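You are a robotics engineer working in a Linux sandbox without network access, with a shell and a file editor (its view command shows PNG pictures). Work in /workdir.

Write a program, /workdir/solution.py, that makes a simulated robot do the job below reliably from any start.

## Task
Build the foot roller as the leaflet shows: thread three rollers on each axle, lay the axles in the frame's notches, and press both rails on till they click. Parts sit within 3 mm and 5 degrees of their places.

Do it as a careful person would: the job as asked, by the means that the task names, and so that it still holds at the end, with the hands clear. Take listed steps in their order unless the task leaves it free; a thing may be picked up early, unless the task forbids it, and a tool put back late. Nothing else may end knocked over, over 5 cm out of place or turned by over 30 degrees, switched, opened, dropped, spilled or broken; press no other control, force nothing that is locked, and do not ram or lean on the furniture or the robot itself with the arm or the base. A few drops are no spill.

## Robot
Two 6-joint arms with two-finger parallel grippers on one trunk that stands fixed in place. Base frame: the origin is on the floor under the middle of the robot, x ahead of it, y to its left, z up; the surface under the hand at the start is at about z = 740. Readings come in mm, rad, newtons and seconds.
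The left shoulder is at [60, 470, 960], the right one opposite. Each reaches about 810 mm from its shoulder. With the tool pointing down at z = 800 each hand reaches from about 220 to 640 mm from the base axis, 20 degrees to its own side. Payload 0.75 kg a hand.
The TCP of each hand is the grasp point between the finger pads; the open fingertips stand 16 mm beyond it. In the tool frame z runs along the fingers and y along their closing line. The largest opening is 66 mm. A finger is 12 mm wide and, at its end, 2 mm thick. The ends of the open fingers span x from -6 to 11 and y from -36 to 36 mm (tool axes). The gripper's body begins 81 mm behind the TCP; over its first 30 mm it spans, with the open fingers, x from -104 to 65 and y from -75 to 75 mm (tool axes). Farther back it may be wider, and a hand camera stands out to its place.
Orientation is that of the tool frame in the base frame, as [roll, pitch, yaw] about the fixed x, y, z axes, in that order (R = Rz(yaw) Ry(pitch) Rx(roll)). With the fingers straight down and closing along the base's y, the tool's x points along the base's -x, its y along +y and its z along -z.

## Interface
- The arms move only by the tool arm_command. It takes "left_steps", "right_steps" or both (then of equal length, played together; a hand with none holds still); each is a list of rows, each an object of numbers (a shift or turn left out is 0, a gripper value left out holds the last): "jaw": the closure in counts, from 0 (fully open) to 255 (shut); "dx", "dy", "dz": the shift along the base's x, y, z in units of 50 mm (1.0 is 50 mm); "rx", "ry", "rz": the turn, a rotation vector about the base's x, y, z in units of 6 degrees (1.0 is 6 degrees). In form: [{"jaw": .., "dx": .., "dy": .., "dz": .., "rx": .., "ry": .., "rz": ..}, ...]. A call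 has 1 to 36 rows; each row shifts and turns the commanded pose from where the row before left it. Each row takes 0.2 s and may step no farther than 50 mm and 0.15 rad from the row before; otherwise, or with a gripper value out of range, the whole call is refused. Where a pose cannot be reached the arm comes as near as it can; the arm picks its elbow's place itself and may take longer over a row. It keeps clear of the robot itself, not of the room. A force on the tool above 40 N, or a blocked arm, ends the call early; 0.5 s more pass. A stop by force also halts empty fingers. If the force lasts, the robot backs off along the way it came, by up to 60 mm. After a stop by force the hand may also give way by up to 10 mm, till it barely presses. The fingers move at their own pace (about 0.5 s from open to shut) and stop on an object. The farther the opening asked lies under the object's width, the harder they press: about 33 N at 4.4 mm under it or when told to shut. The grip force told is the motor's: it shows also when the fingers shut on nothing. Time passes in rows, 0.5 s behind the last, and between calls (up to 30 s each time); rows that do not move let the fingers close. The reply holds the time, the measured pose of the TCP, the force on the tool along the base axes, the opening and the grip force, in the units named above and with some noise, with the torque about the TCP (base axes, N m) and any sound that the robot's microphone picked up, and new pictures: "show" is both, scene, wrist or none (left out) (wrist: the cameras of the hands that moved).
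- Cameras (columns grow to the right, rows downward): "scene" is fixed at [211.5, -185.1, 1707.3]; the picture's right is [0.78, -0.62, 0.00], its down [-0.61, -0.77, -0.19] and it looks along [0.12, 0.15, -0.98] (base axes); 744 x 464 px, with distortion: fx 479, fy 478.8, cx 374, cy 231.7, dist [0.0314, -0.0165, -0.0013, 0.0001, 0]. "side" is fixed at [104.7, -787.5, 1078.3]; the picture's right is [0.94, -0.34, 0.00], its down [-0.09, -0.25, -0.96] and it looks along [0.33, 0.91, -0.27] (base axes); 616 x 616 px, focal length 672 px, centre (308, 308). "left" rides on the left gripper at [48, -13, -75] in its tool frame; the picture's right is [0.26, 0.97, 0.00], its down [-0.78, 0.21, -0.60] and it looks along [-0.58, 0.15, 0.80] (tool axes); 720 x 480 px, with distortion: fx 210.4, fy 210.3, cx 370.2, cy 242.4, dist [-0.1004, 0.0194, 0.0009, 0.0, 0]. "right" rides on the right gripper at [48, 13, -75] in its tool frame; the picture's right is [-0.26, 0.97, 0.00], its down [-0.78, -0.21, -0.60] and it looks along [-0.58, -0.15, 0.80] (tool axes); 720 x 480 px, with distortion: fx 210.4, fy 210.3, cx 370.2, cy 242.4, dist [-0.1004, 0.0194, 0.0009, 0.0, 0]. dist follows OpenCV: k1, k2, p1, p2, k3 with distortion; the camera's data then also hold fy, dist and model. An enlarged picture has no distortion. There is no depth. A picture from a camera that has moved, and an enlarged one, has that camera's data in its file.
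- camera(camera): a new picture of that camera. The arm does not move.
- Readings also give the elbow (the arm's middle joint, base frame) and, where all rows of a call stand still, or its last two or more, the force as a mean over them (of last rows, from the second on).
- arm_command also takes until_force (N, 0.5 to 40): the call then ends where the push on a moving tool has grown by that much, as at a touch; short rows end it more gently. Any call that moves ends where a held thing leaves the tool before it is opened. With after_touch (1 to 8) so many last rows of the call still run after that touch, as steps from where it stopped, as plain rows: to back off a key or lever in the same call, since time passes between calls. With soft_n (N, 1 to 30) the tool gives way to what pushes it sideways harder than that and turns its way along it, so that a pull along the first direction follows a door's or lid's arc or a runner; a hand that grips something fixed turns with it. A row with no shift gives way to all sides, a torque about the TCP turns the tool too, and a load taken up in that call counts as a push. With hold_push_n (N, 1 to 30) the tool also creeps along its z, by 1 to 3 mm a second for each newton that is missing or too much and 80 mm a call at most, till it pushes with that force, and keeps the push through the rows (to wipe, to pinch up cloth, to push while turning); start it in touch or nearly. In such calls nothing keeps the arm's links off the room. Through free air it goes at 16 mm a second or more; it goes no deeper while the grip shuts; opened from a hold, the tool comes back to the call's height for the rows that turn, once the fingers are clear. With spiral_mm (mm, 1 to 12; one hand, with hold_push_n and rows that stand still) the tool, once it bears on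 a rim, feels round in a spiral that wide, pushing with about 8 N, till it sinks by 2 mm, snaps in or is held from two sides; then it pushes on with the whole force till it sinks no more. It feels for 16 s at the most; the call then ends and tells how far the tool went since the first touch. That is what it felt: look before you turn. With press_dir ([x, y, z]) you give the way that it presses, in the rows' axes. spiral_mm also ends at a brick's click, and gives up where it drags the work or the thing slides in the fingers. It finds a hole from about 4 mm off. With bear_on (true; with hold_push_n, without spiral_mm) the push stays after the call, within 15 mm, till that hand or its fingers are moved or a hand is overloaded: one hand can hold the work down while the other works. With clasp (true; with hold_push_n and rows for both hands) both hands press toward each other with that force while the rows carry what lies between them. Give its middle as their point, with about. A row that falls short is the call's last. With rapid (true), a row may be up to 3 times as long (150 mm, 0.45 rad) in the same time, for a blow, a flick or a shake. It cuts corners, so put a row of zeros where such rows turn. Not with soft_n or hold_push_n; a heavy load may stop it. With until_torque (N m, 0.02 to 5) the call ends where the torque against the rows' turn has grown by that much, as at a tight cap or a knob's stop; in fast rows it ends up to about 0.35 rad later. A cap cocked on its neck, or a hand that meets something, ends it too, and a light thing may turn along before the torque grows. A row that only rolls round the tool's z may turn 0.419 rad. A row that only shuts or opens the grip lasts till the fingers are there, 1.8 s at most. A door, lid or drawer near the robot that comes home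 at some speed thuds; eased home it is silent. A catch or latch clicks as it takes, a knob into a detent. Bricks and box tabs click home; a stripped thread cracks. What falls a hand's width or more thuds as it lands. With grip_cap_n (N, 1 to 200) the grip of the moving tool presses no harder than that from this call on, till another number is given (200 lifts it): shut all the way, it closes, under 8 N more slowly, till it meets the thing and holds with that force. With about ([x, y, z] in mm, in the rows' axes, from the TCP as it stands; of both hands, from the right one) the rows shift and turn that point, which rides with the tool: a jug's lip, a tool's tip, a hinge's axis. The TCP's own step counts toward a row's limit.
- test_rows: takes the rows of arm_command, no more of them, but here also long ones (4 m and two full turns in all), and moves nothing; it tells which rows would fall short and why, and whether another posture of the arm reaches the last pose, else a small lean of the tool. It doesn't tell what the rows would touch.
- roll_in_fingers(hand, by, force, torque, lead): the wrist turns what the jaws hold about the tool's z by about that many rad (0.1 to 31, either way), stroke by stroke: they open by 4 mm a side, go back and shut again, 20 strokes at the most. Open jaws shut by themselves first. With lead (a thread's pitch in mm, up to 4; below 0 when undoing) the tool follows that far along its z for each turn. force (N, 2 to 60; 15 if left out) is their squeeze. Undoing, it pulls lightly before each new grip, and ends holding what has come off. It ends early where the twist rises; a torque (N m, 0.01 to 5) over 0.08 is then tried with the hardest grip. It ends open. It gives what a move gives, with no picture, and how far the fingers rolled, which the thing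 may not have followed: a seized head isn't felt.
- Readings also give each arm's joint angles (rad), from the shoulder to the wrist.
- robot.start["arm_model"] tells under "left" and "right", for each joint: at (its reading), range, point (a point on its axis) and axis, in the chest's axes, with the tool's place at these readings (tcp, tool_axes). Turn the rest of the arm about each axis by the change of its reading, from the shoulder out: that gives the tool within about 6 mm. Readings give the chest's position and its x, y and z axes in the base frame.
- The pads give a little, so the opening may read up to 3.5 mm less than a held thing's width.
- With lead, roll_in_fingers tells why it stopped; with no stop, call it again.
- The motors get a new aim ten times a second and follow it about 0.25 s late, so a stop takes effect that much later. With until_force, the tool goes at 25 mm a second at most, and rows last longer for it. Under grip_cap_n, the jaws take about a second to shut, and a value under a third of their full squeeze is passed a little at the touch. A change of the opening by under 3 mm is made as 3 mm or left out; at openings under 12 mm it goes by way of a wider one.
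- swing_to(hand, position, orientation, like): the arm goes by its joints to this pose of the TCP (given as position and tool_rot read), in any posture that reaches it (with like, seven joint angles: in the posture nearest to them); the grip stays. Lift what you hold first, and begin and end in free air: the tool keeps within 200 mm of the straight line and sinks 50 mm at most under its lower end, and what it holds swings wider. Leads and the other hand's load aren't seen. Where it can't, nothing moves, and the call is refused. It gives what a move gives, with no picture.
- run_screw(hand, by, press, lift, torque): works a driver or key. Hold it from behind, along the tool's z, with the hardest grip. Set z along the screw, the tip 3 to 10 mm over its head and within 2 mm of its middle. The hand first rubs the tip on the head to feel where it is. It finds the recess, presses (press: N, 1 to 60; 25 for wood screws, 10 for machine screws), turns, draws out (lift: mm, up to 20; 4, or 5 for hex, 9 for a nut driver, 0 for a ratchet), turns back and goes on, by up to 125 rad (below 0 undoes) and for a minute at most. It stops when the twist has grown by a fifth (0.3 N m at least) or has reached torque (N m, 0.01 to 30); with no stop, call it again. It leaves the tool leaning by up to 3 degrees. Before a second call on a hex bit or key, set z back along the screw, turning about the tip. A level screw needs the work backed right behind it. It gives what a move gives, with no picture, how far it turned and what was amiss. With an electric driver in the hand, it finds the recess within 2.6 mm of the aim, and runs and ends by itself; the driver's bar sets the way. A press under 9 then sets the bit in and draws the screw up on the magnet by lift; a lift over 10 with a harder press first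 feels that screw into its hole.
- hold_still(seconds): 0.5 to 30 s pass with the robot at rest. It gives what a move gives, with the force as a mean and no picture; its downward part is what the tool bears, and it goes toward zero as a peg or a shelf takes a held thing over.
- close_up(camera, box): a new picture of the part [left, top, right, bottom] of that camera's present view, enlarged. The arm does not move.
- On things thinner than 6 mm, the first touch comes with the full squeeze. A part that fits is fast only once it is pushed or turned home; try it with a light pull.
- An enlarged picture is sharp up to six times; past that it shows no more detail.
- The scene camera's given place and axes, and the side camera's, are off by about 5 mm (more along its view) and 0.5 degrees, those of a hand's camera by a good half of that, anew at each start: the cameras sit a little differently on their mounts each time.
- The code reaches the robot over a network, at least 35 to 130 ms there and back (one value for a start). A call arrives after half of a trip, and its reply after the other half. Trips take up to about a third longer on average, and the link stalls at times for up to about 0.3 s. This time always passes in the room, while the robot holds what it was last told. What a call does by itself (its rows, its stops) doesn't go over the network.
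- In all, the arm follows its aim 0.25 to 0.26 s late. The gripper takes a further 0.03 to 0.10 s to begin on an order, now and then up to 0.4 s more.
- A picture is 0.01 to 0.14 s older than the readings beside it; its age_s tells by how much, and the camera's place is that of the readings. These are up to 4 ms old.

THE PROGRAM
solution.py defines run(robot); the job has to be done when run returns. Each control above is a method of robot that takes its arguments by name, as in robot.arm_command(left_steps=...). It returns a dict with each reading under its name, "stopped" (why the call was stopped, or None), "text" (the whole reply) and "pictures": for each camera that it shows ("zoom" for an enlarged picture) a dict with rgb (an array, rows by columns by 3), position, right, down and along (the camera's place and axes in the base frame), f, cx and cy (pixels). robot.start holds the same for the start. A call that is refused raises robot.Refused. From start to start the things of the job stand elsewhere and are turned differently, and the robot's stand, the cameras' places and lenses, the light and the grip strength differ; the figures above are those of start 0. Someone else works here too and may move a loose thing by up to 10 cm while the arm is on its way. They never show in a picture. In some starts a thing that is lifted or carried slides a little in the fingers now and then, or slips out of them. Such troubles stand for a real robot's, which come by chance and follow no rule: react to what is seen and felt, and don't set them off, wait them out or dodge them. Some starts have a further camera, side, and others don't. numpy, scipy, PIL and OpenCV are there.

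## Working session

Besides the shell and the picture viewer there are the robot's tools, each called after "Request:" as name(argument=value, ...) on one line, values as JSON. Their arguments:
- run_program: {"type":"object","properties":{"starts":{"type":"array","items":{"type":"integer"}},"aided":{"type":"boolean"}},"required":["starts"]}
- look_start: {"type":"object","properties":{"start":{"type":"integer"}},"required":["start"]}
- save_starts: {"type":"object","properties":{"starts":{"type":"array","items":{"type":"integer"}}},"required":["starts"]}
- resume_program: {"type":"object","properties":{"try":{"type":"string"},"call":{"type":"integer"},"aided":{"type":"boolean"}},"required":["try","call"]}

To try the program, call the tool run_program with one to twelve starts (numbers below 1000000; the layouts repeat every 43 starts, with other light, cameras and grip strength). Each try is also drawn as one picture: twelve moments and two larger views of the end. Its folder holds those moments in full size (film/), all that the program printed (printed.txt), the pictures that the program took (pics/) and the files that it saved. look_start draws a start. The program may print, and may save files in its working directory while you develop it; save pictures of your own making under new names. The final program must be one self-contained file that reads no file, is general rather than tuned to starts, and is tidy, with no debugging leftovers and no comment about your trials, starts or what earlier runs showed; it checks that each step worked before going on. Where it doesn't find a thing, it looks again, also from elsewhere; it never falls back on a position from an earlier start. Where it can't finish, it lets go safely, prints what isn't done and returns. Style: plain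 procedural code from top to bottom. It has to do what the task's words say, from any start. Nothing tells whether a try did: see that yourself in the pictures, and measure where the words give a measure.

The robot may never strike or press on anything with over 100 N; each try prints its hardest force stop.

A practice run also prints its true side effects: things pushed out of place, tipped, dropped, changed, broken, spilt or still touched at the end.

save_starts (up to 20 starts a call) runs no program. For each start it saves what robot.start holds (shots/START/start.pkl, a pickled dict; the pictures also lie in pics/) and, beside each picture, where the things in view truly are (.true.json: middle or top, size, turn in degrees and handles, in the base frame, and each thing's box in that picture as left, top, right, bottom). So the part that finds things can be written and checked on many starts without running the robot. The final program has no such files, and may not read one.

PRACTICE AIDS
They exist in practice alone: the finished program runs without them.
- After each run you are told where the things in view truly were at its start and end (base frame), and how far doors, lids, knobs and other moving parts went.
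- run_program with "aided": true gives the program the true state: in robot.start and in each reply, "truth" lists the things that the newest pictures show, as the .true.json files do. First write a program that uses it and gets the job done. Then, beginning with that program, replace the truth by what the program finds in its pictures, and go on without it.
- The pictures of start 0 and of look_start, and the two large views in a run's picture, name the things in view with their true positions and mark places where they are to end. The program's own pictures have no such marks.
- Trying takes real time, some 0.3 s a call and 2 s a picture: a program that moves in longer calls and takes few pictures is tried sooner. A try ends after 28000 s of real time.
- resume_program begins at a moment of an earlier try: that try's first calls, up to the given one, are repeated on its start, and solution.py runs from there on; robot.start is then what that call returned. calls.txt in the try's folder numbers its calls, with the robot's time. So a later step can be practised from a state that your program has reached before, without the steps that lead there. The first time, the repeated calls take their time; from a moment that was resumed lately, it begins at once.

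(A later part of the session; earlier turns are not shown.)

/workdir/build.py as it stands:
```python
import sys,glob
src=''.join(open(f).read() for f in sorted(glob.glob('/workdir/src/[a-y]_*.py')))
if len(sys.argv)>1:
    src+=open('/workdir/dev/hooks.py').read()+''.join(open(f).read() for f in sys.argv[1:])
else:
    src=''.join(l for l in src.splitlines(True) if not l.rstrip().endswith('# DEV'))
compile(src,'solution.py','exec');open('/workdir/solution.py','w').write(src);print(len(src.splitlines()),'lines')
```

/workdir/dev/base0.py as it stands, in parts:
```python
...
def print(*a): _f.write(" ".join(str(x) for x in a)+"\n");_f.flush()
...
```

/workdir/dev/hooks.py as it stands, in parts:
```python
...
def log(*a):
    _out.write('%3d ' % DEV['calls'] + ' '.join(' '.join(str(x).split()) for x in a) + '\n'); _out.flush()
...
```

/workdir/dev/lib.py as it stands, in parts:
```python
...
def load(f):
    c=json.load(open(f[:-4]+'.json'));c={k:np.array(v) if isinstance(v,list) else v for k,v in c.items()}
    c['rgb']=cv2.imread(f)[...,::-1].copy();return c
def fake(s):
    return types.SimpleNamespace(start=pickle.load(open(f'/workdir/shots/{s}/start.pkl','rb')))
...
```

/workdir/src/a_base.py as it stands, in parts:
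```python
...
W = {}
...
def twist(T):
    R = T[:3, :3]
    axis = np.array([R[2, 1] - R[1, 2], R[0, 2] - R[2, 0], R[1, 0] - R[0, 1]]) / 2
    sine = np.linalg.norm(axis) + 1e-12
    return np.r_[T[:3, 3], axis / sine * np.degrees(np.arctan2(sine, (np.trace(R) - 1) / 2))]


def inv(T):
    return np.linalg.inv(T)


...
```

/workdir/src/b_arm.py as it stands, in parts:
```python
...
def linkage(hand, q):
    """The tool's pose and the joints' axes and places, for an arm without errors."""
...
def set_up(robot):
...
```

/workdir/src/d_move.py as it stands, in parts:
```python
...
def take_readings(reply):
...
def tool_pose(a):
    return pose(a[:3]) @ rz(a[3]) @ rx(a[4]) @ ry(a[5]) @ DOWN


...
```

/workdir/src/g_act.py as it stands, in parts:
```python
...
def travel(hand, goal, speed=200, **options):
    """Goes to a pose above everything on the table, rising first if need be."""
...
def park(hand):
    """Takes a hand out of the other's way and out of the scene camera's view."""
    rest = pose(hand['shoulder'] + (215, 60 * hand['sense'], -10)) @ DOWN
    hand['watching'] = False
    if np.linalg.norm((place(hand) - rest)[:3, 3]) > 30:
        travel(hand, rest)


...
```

```bash
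cd /workdir && python3 - <<'EOF'
exec(open('dev/lib.py').read())
set_up(fake(1))
D=[d for d in pickle.load(open('runs/021_start1/drives.pkl','rb')) if 'q' in d]
f=lambda v,k=1e3,fm='%5.1f':' '.join(fm%(k*x) for x in v)
for d in D:
    if 98<=d['n']<=109 or 191<d['n']<=204 or 58<d['n']<=64:
        h=W['hands'][d['hand']=='right']; A=linkage(h,d['aim'])[0]; Q=linkage(h,d['q'])[0]
        print(d['n'],d['rows'],'way',f(d['way'],1,'%2d'),'| daim',f(d['aim']-d['aim0']),'| aim-q',f(d['aim']-d['q']),'| cart',f((Q-A)[:3,3],1),f(twist(Q@inv(A))[3:],1))
EOF
```

```text
59 4 way -1  1  1  1 -1 -1 | daim  -0.9  12.3  70.1   9.5 -67.3  -9.5 | aim-q -10.5  15.8 -42.0  31.6   9.8  -3.6 | cart  -4.0   2.6  -5.2   1.8  -0.8  -0.4
60 5 way -1  1  1  1 -1 -1 | daim  -1.2 -15.5  17.9   7.8 -12.1  -5.7 | aim-q -10.0  15.5 -33.5  35.1   9.6  -6.8 | cart  -2.4   2.1  -2.3   1.5  -1.1  -0.2
61 5 way -1  1  1  1 -1 -1 | daim  -0.0  -0.3   8.4   3.5  -0.2  -3.2 | aim-q  -9.7  19.2 -73.7  30.5  32.9  -2.2 | cart  -4.7   4.4 -13.2   2.0  -0.5  -0.3
62 5 way  1  1  1  1 -1 -1 | daim   5.2   3.7 -40.2  -4.6  23.3   4.6 | aim-q  -6.3  21.7 -52.5  30.9  13.5  -1.6 | cart  -2.0   4.7  -5.0   1.9  -0.7  -0.2
63 5 way -1  1  1  1 -1 -1 | daim  -5.4   2.4  21.2   0.4 -19.4   0.6 | aim-q -10.0  14.8 -34.4  31.8   6.8  -2.3 | cart  -3.2   2.2  -3.3   1.7  -0.9  -0.4
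64 4 way  1  1  1  1 -1 -1 | daim   5.1   3.1  58.3   3.6 -56.8  -6.1 | aim-q  -6.3  16.0 -37.9  32.0  12.7  -5.5 | cart  -1.2   3.7  -3.3   1.5  -1.0  -0.1
98 4 way  1  1  1  1 -1  1 | daim   0.1  -5.4 106.5   6.9 -94.8  -2.8 | aim-q  -7.0   5.8  -9.3  31.5  -6.7  -5.6 | cart  -1.0   2.4  -0.9   1.5  -0.9  -0.2
99 5 way -1  1  1  1 -1 -1 | daim  -5.0  -0.4  -2.5   0.7   2.5  -9.9 | aim-q  -6.5  -1.9   9.3  28.8 -17.9  -4.0 | cart  -0.8   1.7   0.2   1.4  -0.8  -0.3
100 5 way  1  1  1  1 -1 -1 | daim   7.7  -5.5  12.3  -1.7  -7.1   2.0 | aim-q  -7.9  -0.7  -3.6  35.4  -5.3 -10.8 | cart  -0.6   1.9  -3.0   1.6  -1.0  -0.0
101 5 way -1  1  1  1 -1 -1 | daim  -7.4  -0.8  -5.3   4.1   6.7  -4.2 | aim-q  -9.7  -5.6  18.1  30.8 -19.3  -5.0 | cart  -1.6  -0.2   0.9   1.3  -1.0  -0.5
102 5 way  1  1  1  1 -1 -1 | daim   5.3  -3.7  13.6  -2.0  -7.8   2.8 | aim-q -10.8   5.9 -33.2  33.5   8.8 -10.7 | cart  -3.9   2.7  -8.7   1.9  -0.6  -0.1
103 3 way -1  1 -1  1 -1 -1 | daim  -8.0  17.0  -6.5   4.0 -32.7  -8.6 | aim-q -11.3  11.5 -31.7  27.6   2.0  -5.0 | cart  -5.3   1.9  -4.9   1.7  -0.5  -0.5
104 5 way  1  1  1  1 -1 -1 | daim   6.1   6.1  16.8  -3.8   0.4   3.0 | aim-q  -7.8  10.0 -27.3  33.2   4.6  -9.6 | cart  -2.0   3.1  -3.9   1.6  -0.8  -0.1
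105 5 way  1  1  1  1 -1 -1 | daim   0.1   0.8  -6.8   2.8   2.0  -2.3 | aim-q  -7.6   5.3  -1.6  32.0 -13.6  -5.3 | cart  -1.3   1.9   1.2   1.5  -1.0  -0.4
106 5 way  1  1  1  1 -1 -1 | daim  -0.0  -3.1  16.0  -0.0 -12.1   2.3 | aim-q  -7.9  10.0 -15.7  36.9  -3.1  -6.2 | cart  -1.1   2.7  -0.2   1.6  -1.2  -0.3
107 5 way  1  1  1  1 -1 -1 | daim   0.1   2.4  -5.1   3.4   3.7   0.0 | aim-q  -7.2  16.4 -30.5  27.8   6.1  -2.3 | cart  -2.2   2.6  -0.7   1.3  -0.9  -0.4
108 3 way  1  1 -1 -1 -1  1 | daim  -0.2  10.0 -16.4  -8.6  -7.7   5.0 | aim-q  -7.0  -2.3  -2.6  22.6 -19.9   2.1 | cart  -3.7   2.8  -4.8   1.9  -0.2  -0.7
109 3 way  1 -1  1 -1 -1  1 | daim   0.5 -41.1  50.3  -1.5 -30.5  -0.5 | aim-q  -6.6 -15.9 -32.7  26.8   8.1  -3.6 | cart  -4.6   5.8 -23.4   2.7   0.3  -0.3
192 5 way -1 -1 -1  1  1 -1 | daim  -5.1 -111.3 -72.7   5.6 135.5 -13.8 | aim-q   3.4 -28.0  -5.2 -19.2 -17.1   9.2 | cart  -5.9  -3.9 -15.5  -1.5   2.7  -0.0
193 4 way -1  1  1  1 -1 -1 | daim  -1.8  63.0  46.0   0.8 -66.4  -2.3 | aim-q   2.6   4.4   4.7 -17.1 -21.0   7.2 | cart  -2.9  -0.5   3.4   0.1   1.1  -0.1
194 5 way -1  1  1  1 -1 -1 | daim  -1.1   1.9  -3.2   2.2   2.9  -2.1 | aim-q   2.8   6.9   1.1 -14.8 -15.5  12.4 | cart  -2.3  -0.7   3.7   0.2   0.9   0.2
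195 5 way -1  1  1  1 -1  1 | daim   0.1   2.4  -3.5   2.2   4.7   7.0 | aim-q   7.3   8.8  -0.1 -19.9 -15.9  16.7 | cart  -1.6  -1.7   4.3   0.4   1.1   0.1
196 5 way  1  1  1  1 -1  1 | daim   7.2   2.0  -1.9  -2.9   1.2   1.1 | aim-q  10.4   7.2   6.0 -20.4 -19.7  16.7 | cart   0.2  -1.9   5.2   0.4   1.0  -0.1
197 5 way  1  1  1  1 -1  1 | daim  -0.0  -0.5   3.7  -1.2  -2.3  -0.2 | aim-q   9.6   7.5   3.9 -17.8 -18.0  16.3 | cart   0.0  -2.2   4.7   0.3   1.0  -0.0
198 4 way -1  1  1  1 -1  1 | daim  -4.9  26.1  18.9   0.8 -44.6   0.1 | aim-q   5.7  10.1   1.6 -22.0 -20.6  19.5 | cart  -2.4  -1.0   5.3   0.4   1.2   0.2
199 5 way -1  1  1  1 -1  1 | daim  -0.1   1.9  -1.8  -1.9  -1.7   2.4 | aim-q   5.4   7.4   5.5 -17.4 -22.3  13.8 | cart  -1.5  -1.0   5.0   0.2   1.0   0.0
200 5 way -1  1  1  1 -1 -1 | daim   0.1  -1.3   2.1   2.5  -1.7  -7.3 | aim-q   5.1   7.3   4.1 -17.0 -16.7  12.1 | cart  -1.1  -0.5   4.7   0.3   0.8  -0.0
201 5 way -1  1  1  1 -1  1 | daim   0.1  -0.4  -0.3   1.1   3.4   4.6 | aim-q   5.6   9.9  -3.4 -17.3 -15.4  12.6 | cart  -2.3  -2.0   3.9   0.2   1.0  -0.0
202 5 way -1  1  1  1 -1 -1 | daim  -0.1   1.7  -5.3   0.1   1.9  -6.3 | aim-q   6.3  11.6  -4.7 -16.0 -13.9  15.7 | cart  -1.8  -2.4   4.4   0.2   0.9   0.1
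203 3 way  1  1  1  1 -1  1 | daim   5.0  10.9   3.0   0.9 -13.1   8.3 | aim-q  11.0   7.2  -3.0 -19.0 -19.0  16.3 | cart  -1.0  -4.3   2.7  -0.0   1.3  -0.2
204 3 way  1  1  1 -1 -1 -1 | daim  -0.2   6.9   5.5  -5.8 -17.6  -5.1 | aim-q   7.7   8.5  -0.5 -20.8 -19.5  13.4 | cart  -1.8  -2.3   4.0   0.2   1.2  -0.2
```

```bash
cd /workdir && cat > dev/x7.py <<'EOF'
def main(robot):
    set_up(robot); L, R = W['hands']; park(R)
    f = lambda v, k=1e3, fm='%4.0f': ','.join(fm % (k * x) for x in v)
    for a in ([467, -76, 830, 0, -24, -12.],):
        travel(L, tool_pose(np.array(a))); log(L['q'][2] - L['crank'])
        for name, rows in (('1row', [{'dz': .4}] + [{}] * 2 + [{'dz': -.4}]), ('4rows', [{'dz': .4}] + [{}] * 2 + [{'dz': -.1}] * 4), ('16rows', [{'dz': .4}] + [{}] * 2 + [{'dz': -.025}] * 16),
                           ('ease', [{'dz': .4}] + [{}] * 2 + [{'dz': -.2 / 2 ** k} for k in range(6)] + [{'dz': -.2 / 32}]), ('nostill', [{'dz': .4}] + [{}] * 2 + [{'dz': -.1}] * 4)):
            Q = []
            for i in range(8):
                take_readings(robot.arm_command(left_steps=rows + ([] if name == 'nostill' else [{}] * 2))); Q.append(np.r_[L['q'], linkage(L, L['q'])[0][:3, 3]])
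            Q = np.array(Q); log(name, 'mean', f(Q.mean(0)[:6]), *['| ' + f(q[[1, 2, 4]]) + ' z%.1f' % q[8] for q in Q - Q.mean(0)])
EOF
python3 build.py dev/x7.py
```

```text
1220 lines
```

Request:
run_program(starts=[1])

```text
start 1: the program ran to its end; ended at 119 s after 42 calls; force stops 0; side effects: none; picture: runs/022_start1/film.png
truly, at the start (base frame, mm): roller frame middle [465.0, -80.0, 766.0], turned -90.0 degrees; roller axle middle [420.0, -231.0, 762.0], turned -90.0 degrees; ribbed roller middle [352.0, 225.0, 768.0], turned -90.0 degrees; knobbly roller middle [352.0, 155.0, 768.0], turned -90.0 degrees; ribbed roller middle [430.0, 225.0, 768.0], turned -90.0 degrees; roller axle middle [420.0, -271.0, 762.0], turned -90.0 degrees; knobbly roller middle [430.0, 155.0, 768.0], turned -90.0 degrees; smooth roller middle [508.0, 225.0, 768.0], turned -90.0 degrees; knobbly roller middle [430.0, 85.0, 768.0], turned -90.0 degrees; roller axle middle [420.0, -307.0, 762.0], turned -90.0 degrees; ribbed roller middle [508.0, 155.0, 768.0], turned -90.0 degrees; knobbly roller middle [508.0, 85.0, 768.0], turned -90.0 degrees; ribbed roller middle [352.0, 85.0, 768.0], turned -90.0 degrees; keeper rail middle [286.0, -113.0, 747.0], turned -99.0 degrees; keeper rail middle [349.0, -174.0, 747.0], turned 85.0 degrees; leaflet middle [689.0, -50.0, 873.0], turned -89.0 degrees
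truly, at the end (base frame, mm): roller frame middle [465.0, -80.0, 766.0], turned -90.0 degrees; roller axle middle [420.0, -231.0, 762.0], turned -90.0 degrees; ribbed roller middle [352.0, 225.0, 768.0], turned -90.0 degrees; knobbly roller middle [352.0, 155.0, 768.0], turned -90.0 degrees; ribbed roller middle [430.0, 225.0, 768.0], turned -90.0 degrees; roller axle middle [420.0, -271.0, 762.0], turned -90.0 degrees; knobbly roller middle [430.0, 155.0, 768.0], turned -90.0 degrees; smooth roller middle [508.0, 225.0, 768.0], turned -90.0 degrees; knobbly roller middle [430.0, 85.0, 768.0], turned -90.0 degrees; roller axle middle [420.0, -307.0, 762.0], turned -90.0 degrees; ribbed roller middle [508.0, 155.0, 768.0], turned -90.0 degrees; knobbly roller middle [508.0, 85.0, 768.0], turned -90.0 degrees; ribbed roller middle [352.0, 85.0, 768.0], turned -90.0 degrees; keeper rail middle [286.0, -113.0, 747.0], turned -99.0 degrees; keeper rail middle [349.0, -174.0, 747.0], turned 85.0 degrees; leaflet middle [689.0, -50.0, 873.0], turned -89.0 degrees
```

```bash
cd /workdir && cat runs/022_start1/out.txt | cut -c1-300; python3 - <<'EOF'
import pickle,numpy as np
D=pickle.load(open('runs/020_start1/x7.pkl','rb'))
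print(' | '.join(d['tag'][0]+' '+','.join('%.1f'%x for x in (d['err']-D[0]['err'])*[1,1,1,10,10,10]) for d in D[9:38]))
EOF
```

```text
  2 0.4580630881828514
 10 1row mean 904,1083, 633, 102, 964, 921 | -5, 1, -1 z3.1 | -1, -5, 2 z2.8 | -0, -4, 1 z1.4 | 2, -17, 9 z4.3 | 2, -12, 7 z2.5 | -0, 11, -6 z-3.6 | 1, 24, -12 z-8.9 | 1, 2, 0 z-1.8
 18 4rows mean 904,1083, 635, 102, 964, 921 | -1, 8, -5 z-2.3 | 1, -12, 9 z3.0 | 0, 11, -7 z-3.8 | 1, 2, -0 z-1.2 | -1, 0, -2 z0.3 | -1, 6, -3 z-1.3 | -1, -5, 3 z2.0 | 1, -11, 6 z3.0
 26 16rows mean 903,1083, 623, 101, 977, 923 | 2, 1, -3 z-1.3 | 3, -1, -3 z-1.2 | 1, 5, -6 z-2.0 | -2, 5, -2 z-0.0 | -2, 4, -3 z-0.2 | 2, -10, 8 z2.2 | -3, 5, -1 z-0.0 | -0, -9, 10 z2.7
 34 ease mean 903,1081, 623, 100, 982, 923 | -0, 3, -4 z-0.6 | -0, 10, -5 z-3.0 | 0, -1, -0 z0.5 | 1, 4, -3 z-1.7 | -1, 3, -0 z-0.5 | 0, -7, 6 z2.4 | 1, -6, 3 z1.4 | 1, -6, 4 z1.6
 42 nostill mean 903,1080, 617, 100, 984, 924 | -0, -1, -0 z0.7 | 1, 2, -0 z-1.0 | 1, 2, -1 z-1.1 | -0, 3, -1 z-0.7 | 1, -8, 4 z1.9 | 0, -1, 1 z0.2 | -1, 2, -1 z0.4 | -0, 3, -2 z-0.6
t 0.5,-0.1,0.8,-0.2,-0.2,-1.6 | d 0.7,0.1,0.7,-1.7,0.5,-1.7 | d 0.8,0.1,0.6,-1.7,0.5,-1.7 | d 0.7,0.3,0.3,-1.7,0.1,-2.0 | d 1.0,0.7,0.2,-2.5,0.2,-1.2 | d 1.1,0.3,0.0,-2.5,0.2,-1.2 | d 1.2,0.5,-0.1,-1.3,0.2,-1.2 | d 0.7,-0.4,0.5,-0.8,-0.2,-1.6 | d 0.8,-0.1,0.1,-0.8,-0.2,-1.6 | d 1.1,0.2,-0.1,-0.8,-0.2,-1.6 | d 1.2,0.6,-0.5,-1.3,-0.7,-1.9 | d 1.2,0.3,-0.1,-0.8,-0.2,-1.6 | d 1.3,0.6,-0.4,-0.8,-0.2,-1.6 | d 1.4,0.9,-0.9,-0.8,-0.2,-1.6 | d 1.2,0.7,-0.2,-3.1,0.7,-0.9 | r 1.0,0.2,-0.0,-2.7,0.7,-1.5 | r 0.8,-0.2,0.3,-4.5,-0.0,-1.2 | r 0.7,-0.7,0.4,-4.1,-0.9,-2.5 | r 0.9,-0.6,0.3,-3.8,-1.0,-1.1 | r 0.8,-1.0,0.5,-3.4,-1.9,-2.4 | r 0.8,-0.9,0.6,-4.8,-1.9,-3.0 | r 1.5,-1.6,0.5,-4.8,0.2,-0.6 | r 2.4,-1.9,0.4,-1.4,2.0,-4.6 | r 2.4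,-1.7,0.4,-2.8,2.0,-5.2 | r 1.6,-1.1,0.3,-3.2,-1.3,-1.4 | r 1.5,-1.2,0.6,-4.6,-1.3,-2.0 | r 1.8,-0.7,-0.2,-4.4,-1.6,-2.2 | r 1.8,-0.8,0.3,-4.7,-1.6,-2.8 | r 2.3,-1.6,0.6,-1.1,-0.5,-1.9
```

```bash
cd /workdir && cat > dev/x7.py <<'EOF'
def main(robot):
    set_up(robot); L, R = W['hands']; park(R)
    f = lambda v, k=1, fm='%.1f': ','.join(fm % (k * x) for x in v)
    def go(rows):
        take_readings(robot.arm_command(left_steps=rows + [{}])); return np.r_[1e3 * L['q'][[1, 2, 4]], linkage(L, L['q'])[0][:3, 3]]
    travel(L, tool_pose(np.array([467, -76, 850, 0, -24, -12.])))
    for calls, n in ((1, 2), (1, 8), (1, 18), (1, 35), (6, 1), (6, 4)):
        A, B = [], []
        for i in range(7):
            a = go([{'dz': .6}] * 2 + [{}] + [{'dz': -.24}] * 4)
            for c in range(calls): b = go([{'dz': -.24 / n / calls}] * n)
            A.append(a); B.append(b)
        A, B = np.array(A), np.array(B)
        log(calls, n, 'start sd', f(A.std(0)), 'end sd', f(B.std(0)), 'shift mean', f((B - A).mean(0)), 'sd', f((B - A).std(0)))
EOF
python3 build.py dev/x7.py
```

```text
1223 lines
```

Request:
run_program(starts=[1])

```text
start 1: the program ran to its end; ended at 321 s after 156 calls; force stops 0; side effects: none; picture: runs/023_start1/film.png
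truly, at the start (base frame, mm): roller frame middle [465.0, -80.0, 766.0], turned -90.0 degrees; roller axle middle [420.0, -231.0, 762.0], turned -90.0 degrees; ribbed roller middle [352.0, 225.0, 768.0], turned -90.0 degrees; knobbly roller middle [352.0, 155.0, 768.0], turned -90.0 degrees; ribbed roller middle [430.0, 225.0, 768.0], turned -90.0 degrees; roller axle middle [420.0, -271.0, 762.0], turned -90.0 degrees; knobbly roller middle [430.0, 155.0, 768.0], turned -90.0 degrees; smooth roller middle [508.0, 225.0, 768.0], turned -90.0 degrees; knobbly roller middle [430.0, 85.0, 768.0], turned -90.0 degrees; roller axle middle [420.0, -307.0, 762.0], turned -90.0 degrees; ribbed roller middle [508.0, 155.0, 768.0], turned -90.0 degrees; knobbly roller middle [508.0, 85.0, 768.0], turned -90.0 degrees; ribbed roller middle [352.0, 85.0, 768.0], turned -90.0 degrees; keeper rail middle [286.0, -113.0, 747.0], turned -99.0 degrees; keeper rail middle [349.0, -174.0, 747.0], turned 85.0 degrees; leaflet middle [689.0, -50.0, 873.0], turned -89.0 degrees
truly, at the end (base frame, mm): roller frame middle [465.0, -80.0, 766.0], turned -90.0 degrees; roller axle middle [420.0, -231.0, 762.0], turned -90.0 degrees; ribbed roller middle [352.0, 225.0, 768.0], turned -90.0 degrees; knobbly roller middle [352.0, 155.0, 768.0], turned -90.0 degrees; ribbed roller middle [430.0, 225.0, 768.0], turned -90.0 degrees; roller axle middle [420.0, -271.0, 762.0], turned -90.0 degrees; knobbly roller middle [430.0, 155.0, 768.0], turned -90.0 degrees; smooth roller middle [508.0, 225.0, 768.0], turned -90.0 degrees; knobbly roller middle [430.0, 85.0, 768.0], turned -90.0 degrees; roller axle middle [420.0, -307.0, 762.0], turned -90.0 degrees; ribbed roller middle [508.0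, 155.0, 768.0], turned -90.0 degrees; knobbly roller middle [508.0, 85.0, 768.0], turned -90.0 degrees; ribbed roller middle [352.0, 85.0, 768.0], turned -90.0 degrees; keeper rail middle [286.0, -113.0, 747.0], turned -99.0 degrees; keeper rail middle [349.0, -174.0, 747.0], turned 85.0 degrees; leaflet middle [689.0, -50.0, 873.0], turned -89.0 degrees
```

```bash
cd /workdir && cat runs/023_start1/out.txt | cut -c1-300
```

```text
 16 1 2 start sd 5.1,11.8,6.1,0.4,0.7,1.6 end sd 5.3,9.4,4.8,0.6,0.9,3.8 shift mean -1.1,23.6,-30.3,0.5,-0.5,-5.7 sd 2.1,12.5,7.4,0.8,1.0,3.5
 30 1 8 start sd 3.1,6.2,2.9,0.6,0.6,2.8 end sd 3.0,7.4,4.1,0.5,0.6,2.6 shift mean -1.8,26.4,-33.6,0.6,-0.6,-6.1 sd 1.4,10.3,5.6,0.9,0.9,3.4
 44 1 18 start sd 6.8,10.3,6.2,0.5,0.7,4.2 end sd 4.6,3.4,3.7,0.4,0.6,3.7 shift mean -3.5,38.2,-39.8,-0.2,0.2,-8.9 sd 3.3,10.4,6.3,0.5,0.8,2.7
 58 1 35 start sd 3.3,13.7,10.5,0.7,1.0,3.6 end sd 3.0,6.5,7.4,0.3,0.2,3.0 shift mean -4.2,35.8,-34.5,-0.3,0.5,-8.0 sd 3.3,14.2,6.8,0.9,1.2,3.8
107 6 1 start sd 5.2,9.9,5.5,0.2,0.4,0.9 end sd 4.0,9.5,4.3,0.7,1.0,3.8 shift mean -3.4,30.1,-34.6,0.4,-0.4,-6.3 sd 2.5,13.5,7.2,0.7,1.1,3.4
156 6 4 start sd 5.8,8.5,3.9,0.3,0.5,2.0 end sd 3.7,7.1,4.0,0.5,0.7,3.6 shift mean -4.4,29.8,-34.0,0.4,-0.5,-5.6 sd 2.8,13.1,7.0,0.7,1.0,3.2
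```

```bash
cd /workdir && cat > dev/an8.py <<'EOF'
exec(open('/workdir/dev/lib.py').read())
set_up(fake(1))
for run in sys.argv[1:]:
    D=[d for d in pickle.load(open(run+'/drives.pkl','rb')) if 'q' in d and d['rows']>len(d['path'])]
    R=[]
    for d in D:
        h=W['hands'][d['hand']=='right']; A=linkage(h,d['path'][-1])[0]; Q=linkage(h,d['q'])[0]; S=linkage(h,d['q0'])[0]
        e=(Q-A)[:3,3]; R.append([d['q'][2]-h['crank'],np.linalg.norm((A-S)[:3,3]),np.hypot(*e[:2]),abs(e[2]),np.linalg.norm(twist(Q@inv(A))[3:])])
    R=np.array(R)
    for lo,hi in ((0,.6),(.6,.9),(.9,1.3),(1.3,3)):
        for a,b in ((0,5),(5,45),(45,999)):
            m=(R[:,0]>lo)&(R[:,0]<=hi)&(R[:,1]>=a)&(R[:,1]<b)
            if m.sum()>3: print(run[-10:],'elbow',lo,'len',a,'n',m.sum(),'lat',np.percentile(R[m,2],[50,90]).round(1),'z',np.percentile(R[m,3],[50,90]).round(1),'rot',np.percentile(R[m,4],[50,90]).round(1))
EOF
python3 dev/an8.py runs/019_start1 runs/021_start1
```

```text
019_start1 elbow 0 len 0 n 41 lat [1.1 2.2] z [2.1 5.3] rot [0.2 0.6]
019_start1 elbow 0 len 5 n 11 lat [1.3 3.4] z [1.7 9.8] rot [0.4 0.8]
019_start1 elbow 0.6 len 45 n 4 lat [2.1 2.9] z [4.6 7. ] rot [0.6 0.9]
019_start1 elbow 0.9 len 0 n 30 lat [0.6 1.6] z [0.7 1.8] rot [0.3 0.5]
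019_start1 elbow 0.9 len 5 n 21 lat [0.9 1.9] z [1.1 4.1] rot [0.3 0.6]
019_start1 elbow 0.9 len 45 n 23 lat [1.4 2.9] z [3.2 7.7] rot [0.8 1. ]
019_start1 elbow 1.3 len 0 n 77 lat [0.8 1.7] z [0.5 1.4] rot [0.2 0.5]
019_start1 elbow 1.3 len 5 n 74 lat [0.9 2.2] z [0.7 1.7] rot [0.3 0.5]
019_start1 elbow 1.3 len 45 n 73 lat [1.8 4. ] z [2.  7.5] rot [0.5 1.6]
021_start1 elbow 0 len 0 n 62 lat [1.2 2.2] z [1.6 4.3] rot [0.3 0.6]
021_start1 elbow 0 len 5 n 36 lat [1.2 1.9] z [1.3 4.8] rot [0.3 0.7]
021_start1 elbow 0 len 45 n 8 lat [1.9 2.7] z [2.1 5.6] rot [0.5 2. ]
021_start1 elbow 0.6 len 0 n 36 lat [0.8 1.8] z [0.8 2. ] rot [0.3 0.4]
021_start1 elbow 0.6 len 5 n 13 lat [1.3 3.2] z [0.8 3. ] rot [0.2 0.5]
021_start1 elbow 0.6 len 45 n 4 lat [2.2 2.8] z [0.5 1. ] rot [0.4 0.5]
021_start1 elbow 0.9 len 0 n 33 lat [0.9 1.7] z [0.7 1.4] rot [0.2 0.4]
021_start1 elbow 0.9 len 5 n 16 lat [1.  1.3] z [0.5 1.1] rot [0.2 0.4]
021_start1 elbow 0.9 len 45 n 4 lat [1.8 3. ] z [1.6 5.3] rot [0.3 0.9]
021_start1 elbow 1.3 len 0 n 34 lat [1.1 1.9] z [0.7 1.3] rot [0.3 0.4]
021_start1 elbow 1.3 len 5 n 15 lat [0.7 1.2] z [0.4 0.8] rot [0.2 0.5]
021_start1 elbow 1.3 len 45 n 6 lat [2.4 4.3] z [1.1 3.3] rot [0.5 1.3]
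```

```bash
cd /workdir && wc -l src/*.py dev/*.py && cat build.py && cat src/a_base.py
```

```text
   136 src/a_base.py
   173 src/b_arm.py
   153 src/c_see.py
   104 src/d_move.py
    34 src/e_look.py
   132 src/f_plan.py
   146 src/g_act.py
   244 src/h_job.py
    12 dev/an1.py
    21 dev/an2.py
    14 dev/an3.py
    44 dev/an4.py
    33 dev/an5.py
     9 dev/an6.py
    21 dev/an7.py
    13 dev/an8.py
    48 dev/base0.py
    50 dev/calfinger.py
    72 dev/calshape.py
    87 dev/hooks.py
    28 dev/kin.py
    14 dev/leaf.py
    20 dev/lib.py
    24 dev/ortho.py
    14 dev/t1.py
    16 dev/t2.py
    14 dev/t3.py
     7 dev/t4.py
   132 dev/vis0.py
    14 dev/x1.py
    12 dev/x2.py
    42 dev/x3.py
    62 dev/x4.py
    20 dev/x5.py
     7 dev/x6.py
    14 dev/x7.py
  1986 total
import sys,glob
src=''.join(open(f).read() for f in sorted(glob.glob('/workdir/src/[a-y]_*.py')))
if len(sys.argv)>1:
    src+=open('/workdir/dev/hooks.py').read()+''.join(open(f).read() for f in sys.argv[1:])
else:
    src=''.join(l for l in src.splitlines(True) if not l.rstrip().endswith('# DEV'))
compile(src,'solution.py','exec');open('/workdir/solution.py','w').write(src);print(len(src.splitlines()),'lines')
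"""Builds the foot roller with two arms.

Lengths are in mm and turns in degrees, except joint angles (rad). A pose is a 4 x 4 matrix.
One Kalman filter holds the errors of the arms and cameras and the poses of all parts. Each
picture updates it by laying the outlines of the modelled parts on the picture's edges.
"""
import itertools

import cv2
import numpy as np
from scipy.spatial import ConvexHull

HANDS = ('left', 'right')
TABLE = 740.0
W = {}


class Trouble(Exception):
    """A step did not come out as planned."""


# ---------------------------------------------------------------- poses

def pose(p=(0, 0, 0), turn=(0, 0, 0)):
    T = np.eye(4)
    T[:3, :3] = cv2.Rodrigues(np.radians(np.array(turn, float)))[0]
    T[:3, 3] = p
    return T


def rx(angle):
    return pose(turn=(angle, 0, 0))


def ry(angle):
    return pose(turn=(0, angle, 0))


def rz(angle):
    return pose(turn=(0, 0, angle))


def twist(T):
    R = T[:3, :3]
    axis = np.array([R[2, 1] - R[1, 2], R[0, 2] - R[2, 0], R[1, 0] - R[0, 1]]) / 2
    sine = np.linalg.norm(axis) + 1e-12
    return np.r_[T[:3, 3], axis / sine * np.degrees(np.arctan2(sine, (np.trace(R) - 1) / 2))]


def inv(T):
    return np.linalg.inv(T)


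def apply(T, points):
    return np.asarray(points) @ T[:3, :3].T + T[:3, 3]


def raised(T, height):
    return pose((0, 0, height)) @ T


def heading(T):
    return np.degrees(np.arctan2(T[1, 0], T[0, 0]))


def wrapped(angle, period=360):
    return (angle + period / 2) % period - period / 2


DOWN = ry(180)


# ---------------------------------------------------------------- shapes

def features(rgb):
    """Two colour ratios and the brightness, as logarithms: steps in them do not depend on the light."""
    g = np.log(np.asarray(rgb, np.float32) + 12)
    return np.stack([g[..., 0] - g[..., 1], g[..., 2] - g[..., 1], 0.25 * g.mean(-1)], -1)


COLOURS = {'mat': (150, 170, 155), 'wood': (150, 120, 85), 'brown': (105, 72, 52), 'teal': (35, 115, 125),
           'orange': (215, 105, 48), 'black': (52, 53, 56), 'steel': (135, 136, 140), 'unknown': (0, 0, 0)}
KINDS = list(COLOURS)
TINTS = features(list(COLOURS.values()))
UNKNOWN = KINDS.index('unknown')


def solid(corners, colour, rough=0.3):
    """A convex body; rough is how far its true outline may stray from the modelled one."""
    hull = ConvexHull(np.array(corners, float))
    corners, planes = hull.points, hull.equations
    edges = [(np.delete(face, k), i, j) for i, face in enumerate(hull.simplices)
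             for k, j in enumerate(hull.neighbors[i]) if j > i and planes[i, :3] @ planes[j, :3] < 0.99999]
    middle = corners.mean(0)
    return dict(kind=KINDS.index(colour), rough=rough, planes=np.unique(planes.round(6), axis=0),
                ends=np.array([corners[ends] for ends, _, _ in edges]),
                faces=np.array([planes[[i, j]] for _, i, j in edges]),
                middle=middle, radius=np.linalg.norm(corners - middle, axis=1).max())


def box(xs, ys, zs, colour, rough=0.3):
    return solid(list(itertools.product(xs, ys, zs)), colour, rough)


def turned(profile, colour, rough=0.3, sides=24):
    """A body of revolution about x, from the (x, radius) pairs of one half."""
    angles = np.arange(sides) * 2 * np.pi / sides
    return solid([(s * x, r * np.cos(a), r * np.sin(a)) for x, r in profile for s in (1, -1) for a in angles],
                 colour, rough)


BOTH = (1, -1)
ROLLER_LENGTH, ROLLER_WIDTH, ROLLER_HEIGHT = 46.0, 40.0, 28.0
ROLLERS = {'ribbed': [turned([(23, 19.6)], 'wood', 0.8)],
           'knobbly': [turned([(23, 15.1), (20, 19)], 'teal', 0.8)],
           'smooth': [turned([(23, 16.8), (21, 18.7), (11, 19.9), (2, 20.4)], 'orange', 0.4)]}
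AXLE = [turned([(80, 2.3), (77.5, 4)], 'steel', sides=16)]
RAIL = [box((-100, 100), (-8, 8), (0, 10), 'brown'),
        solid([(s * x, t * y, z) for x, y, z in ((99.5, 7.5, 10), (99.5, 7.5, 12), (98, 6, 14))
               for s in BOTH for t in BOTH], 'black')]
FRAME = ([solid([(x, s * y, z) for x in (-100, 100) for y, z in ((71, 3), (87, 3), (87, 44), (75, 44), (71, 40))],
                'brown') for s in BOTH]
         + [box((s * 74, s * 98), (-71, 71), (3, 12), 'brown', 0.6) for s in BOTH])
RACK = ([box((-120, 124), (-100, 100), (0, 8), 'wood', 0.6), box((114, 124), (-100, 100), (8, 21), 'wood', 0.6)]
        + [solid([(x, y + s * a, z) for x in (-120, 114) for a, z in ((6, 8), (18.5, 8), (18.5, 17.5))], 'wood', 0.8)
           for y in (-70, 0, 70) for s in BOTH])
STAND = ([box((-50, 50), (-56, 56), (0, 6), 'wood', 0.8)]
         + [box((s * 36, s * 50), (-56, 56), (6, 20), 'wood', 0.8) for s in BOTH])
FINGER_TIP = [(-0.8, 0, 15.8), (9.1, 0, 15.8), (-0.8, 1.8, 15.8), (9.1, 1.8, 15.8),
              (-18.3, 4.7, -34), (19.4, 4.7, -34), (-18.3, 22.3, -34), (19.4, 22.3, -34)]
FINGER_ROOT = [(x, y, z) for x, z in ((-17, -27), (17, -27), (29, -45), (29, -56), (-31, -52), (-20, -80), (20, -80))
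               for y in (4.5, 28 if z < -30 else 21)]
FINGERS = {s: [solid(np.array(FINGER_TIP) * (1, s, 1), 'black', 0.2), solid(np.array(FINGER_ROOT) * (1, s, 1), 'unknown')]
           for s in BOTH}
PALM = [box((-20, 20), (-76, 76), (-75, -102), 'unknown'), box((-34, 65), (-34, 34), (-81, -112), 'unknown'),
        box((-110, -20), (-35, 35), (-88, -140), 'unknown'), box((-35, 35), (-35, 35), (-102, -230), 'unknown')]
```

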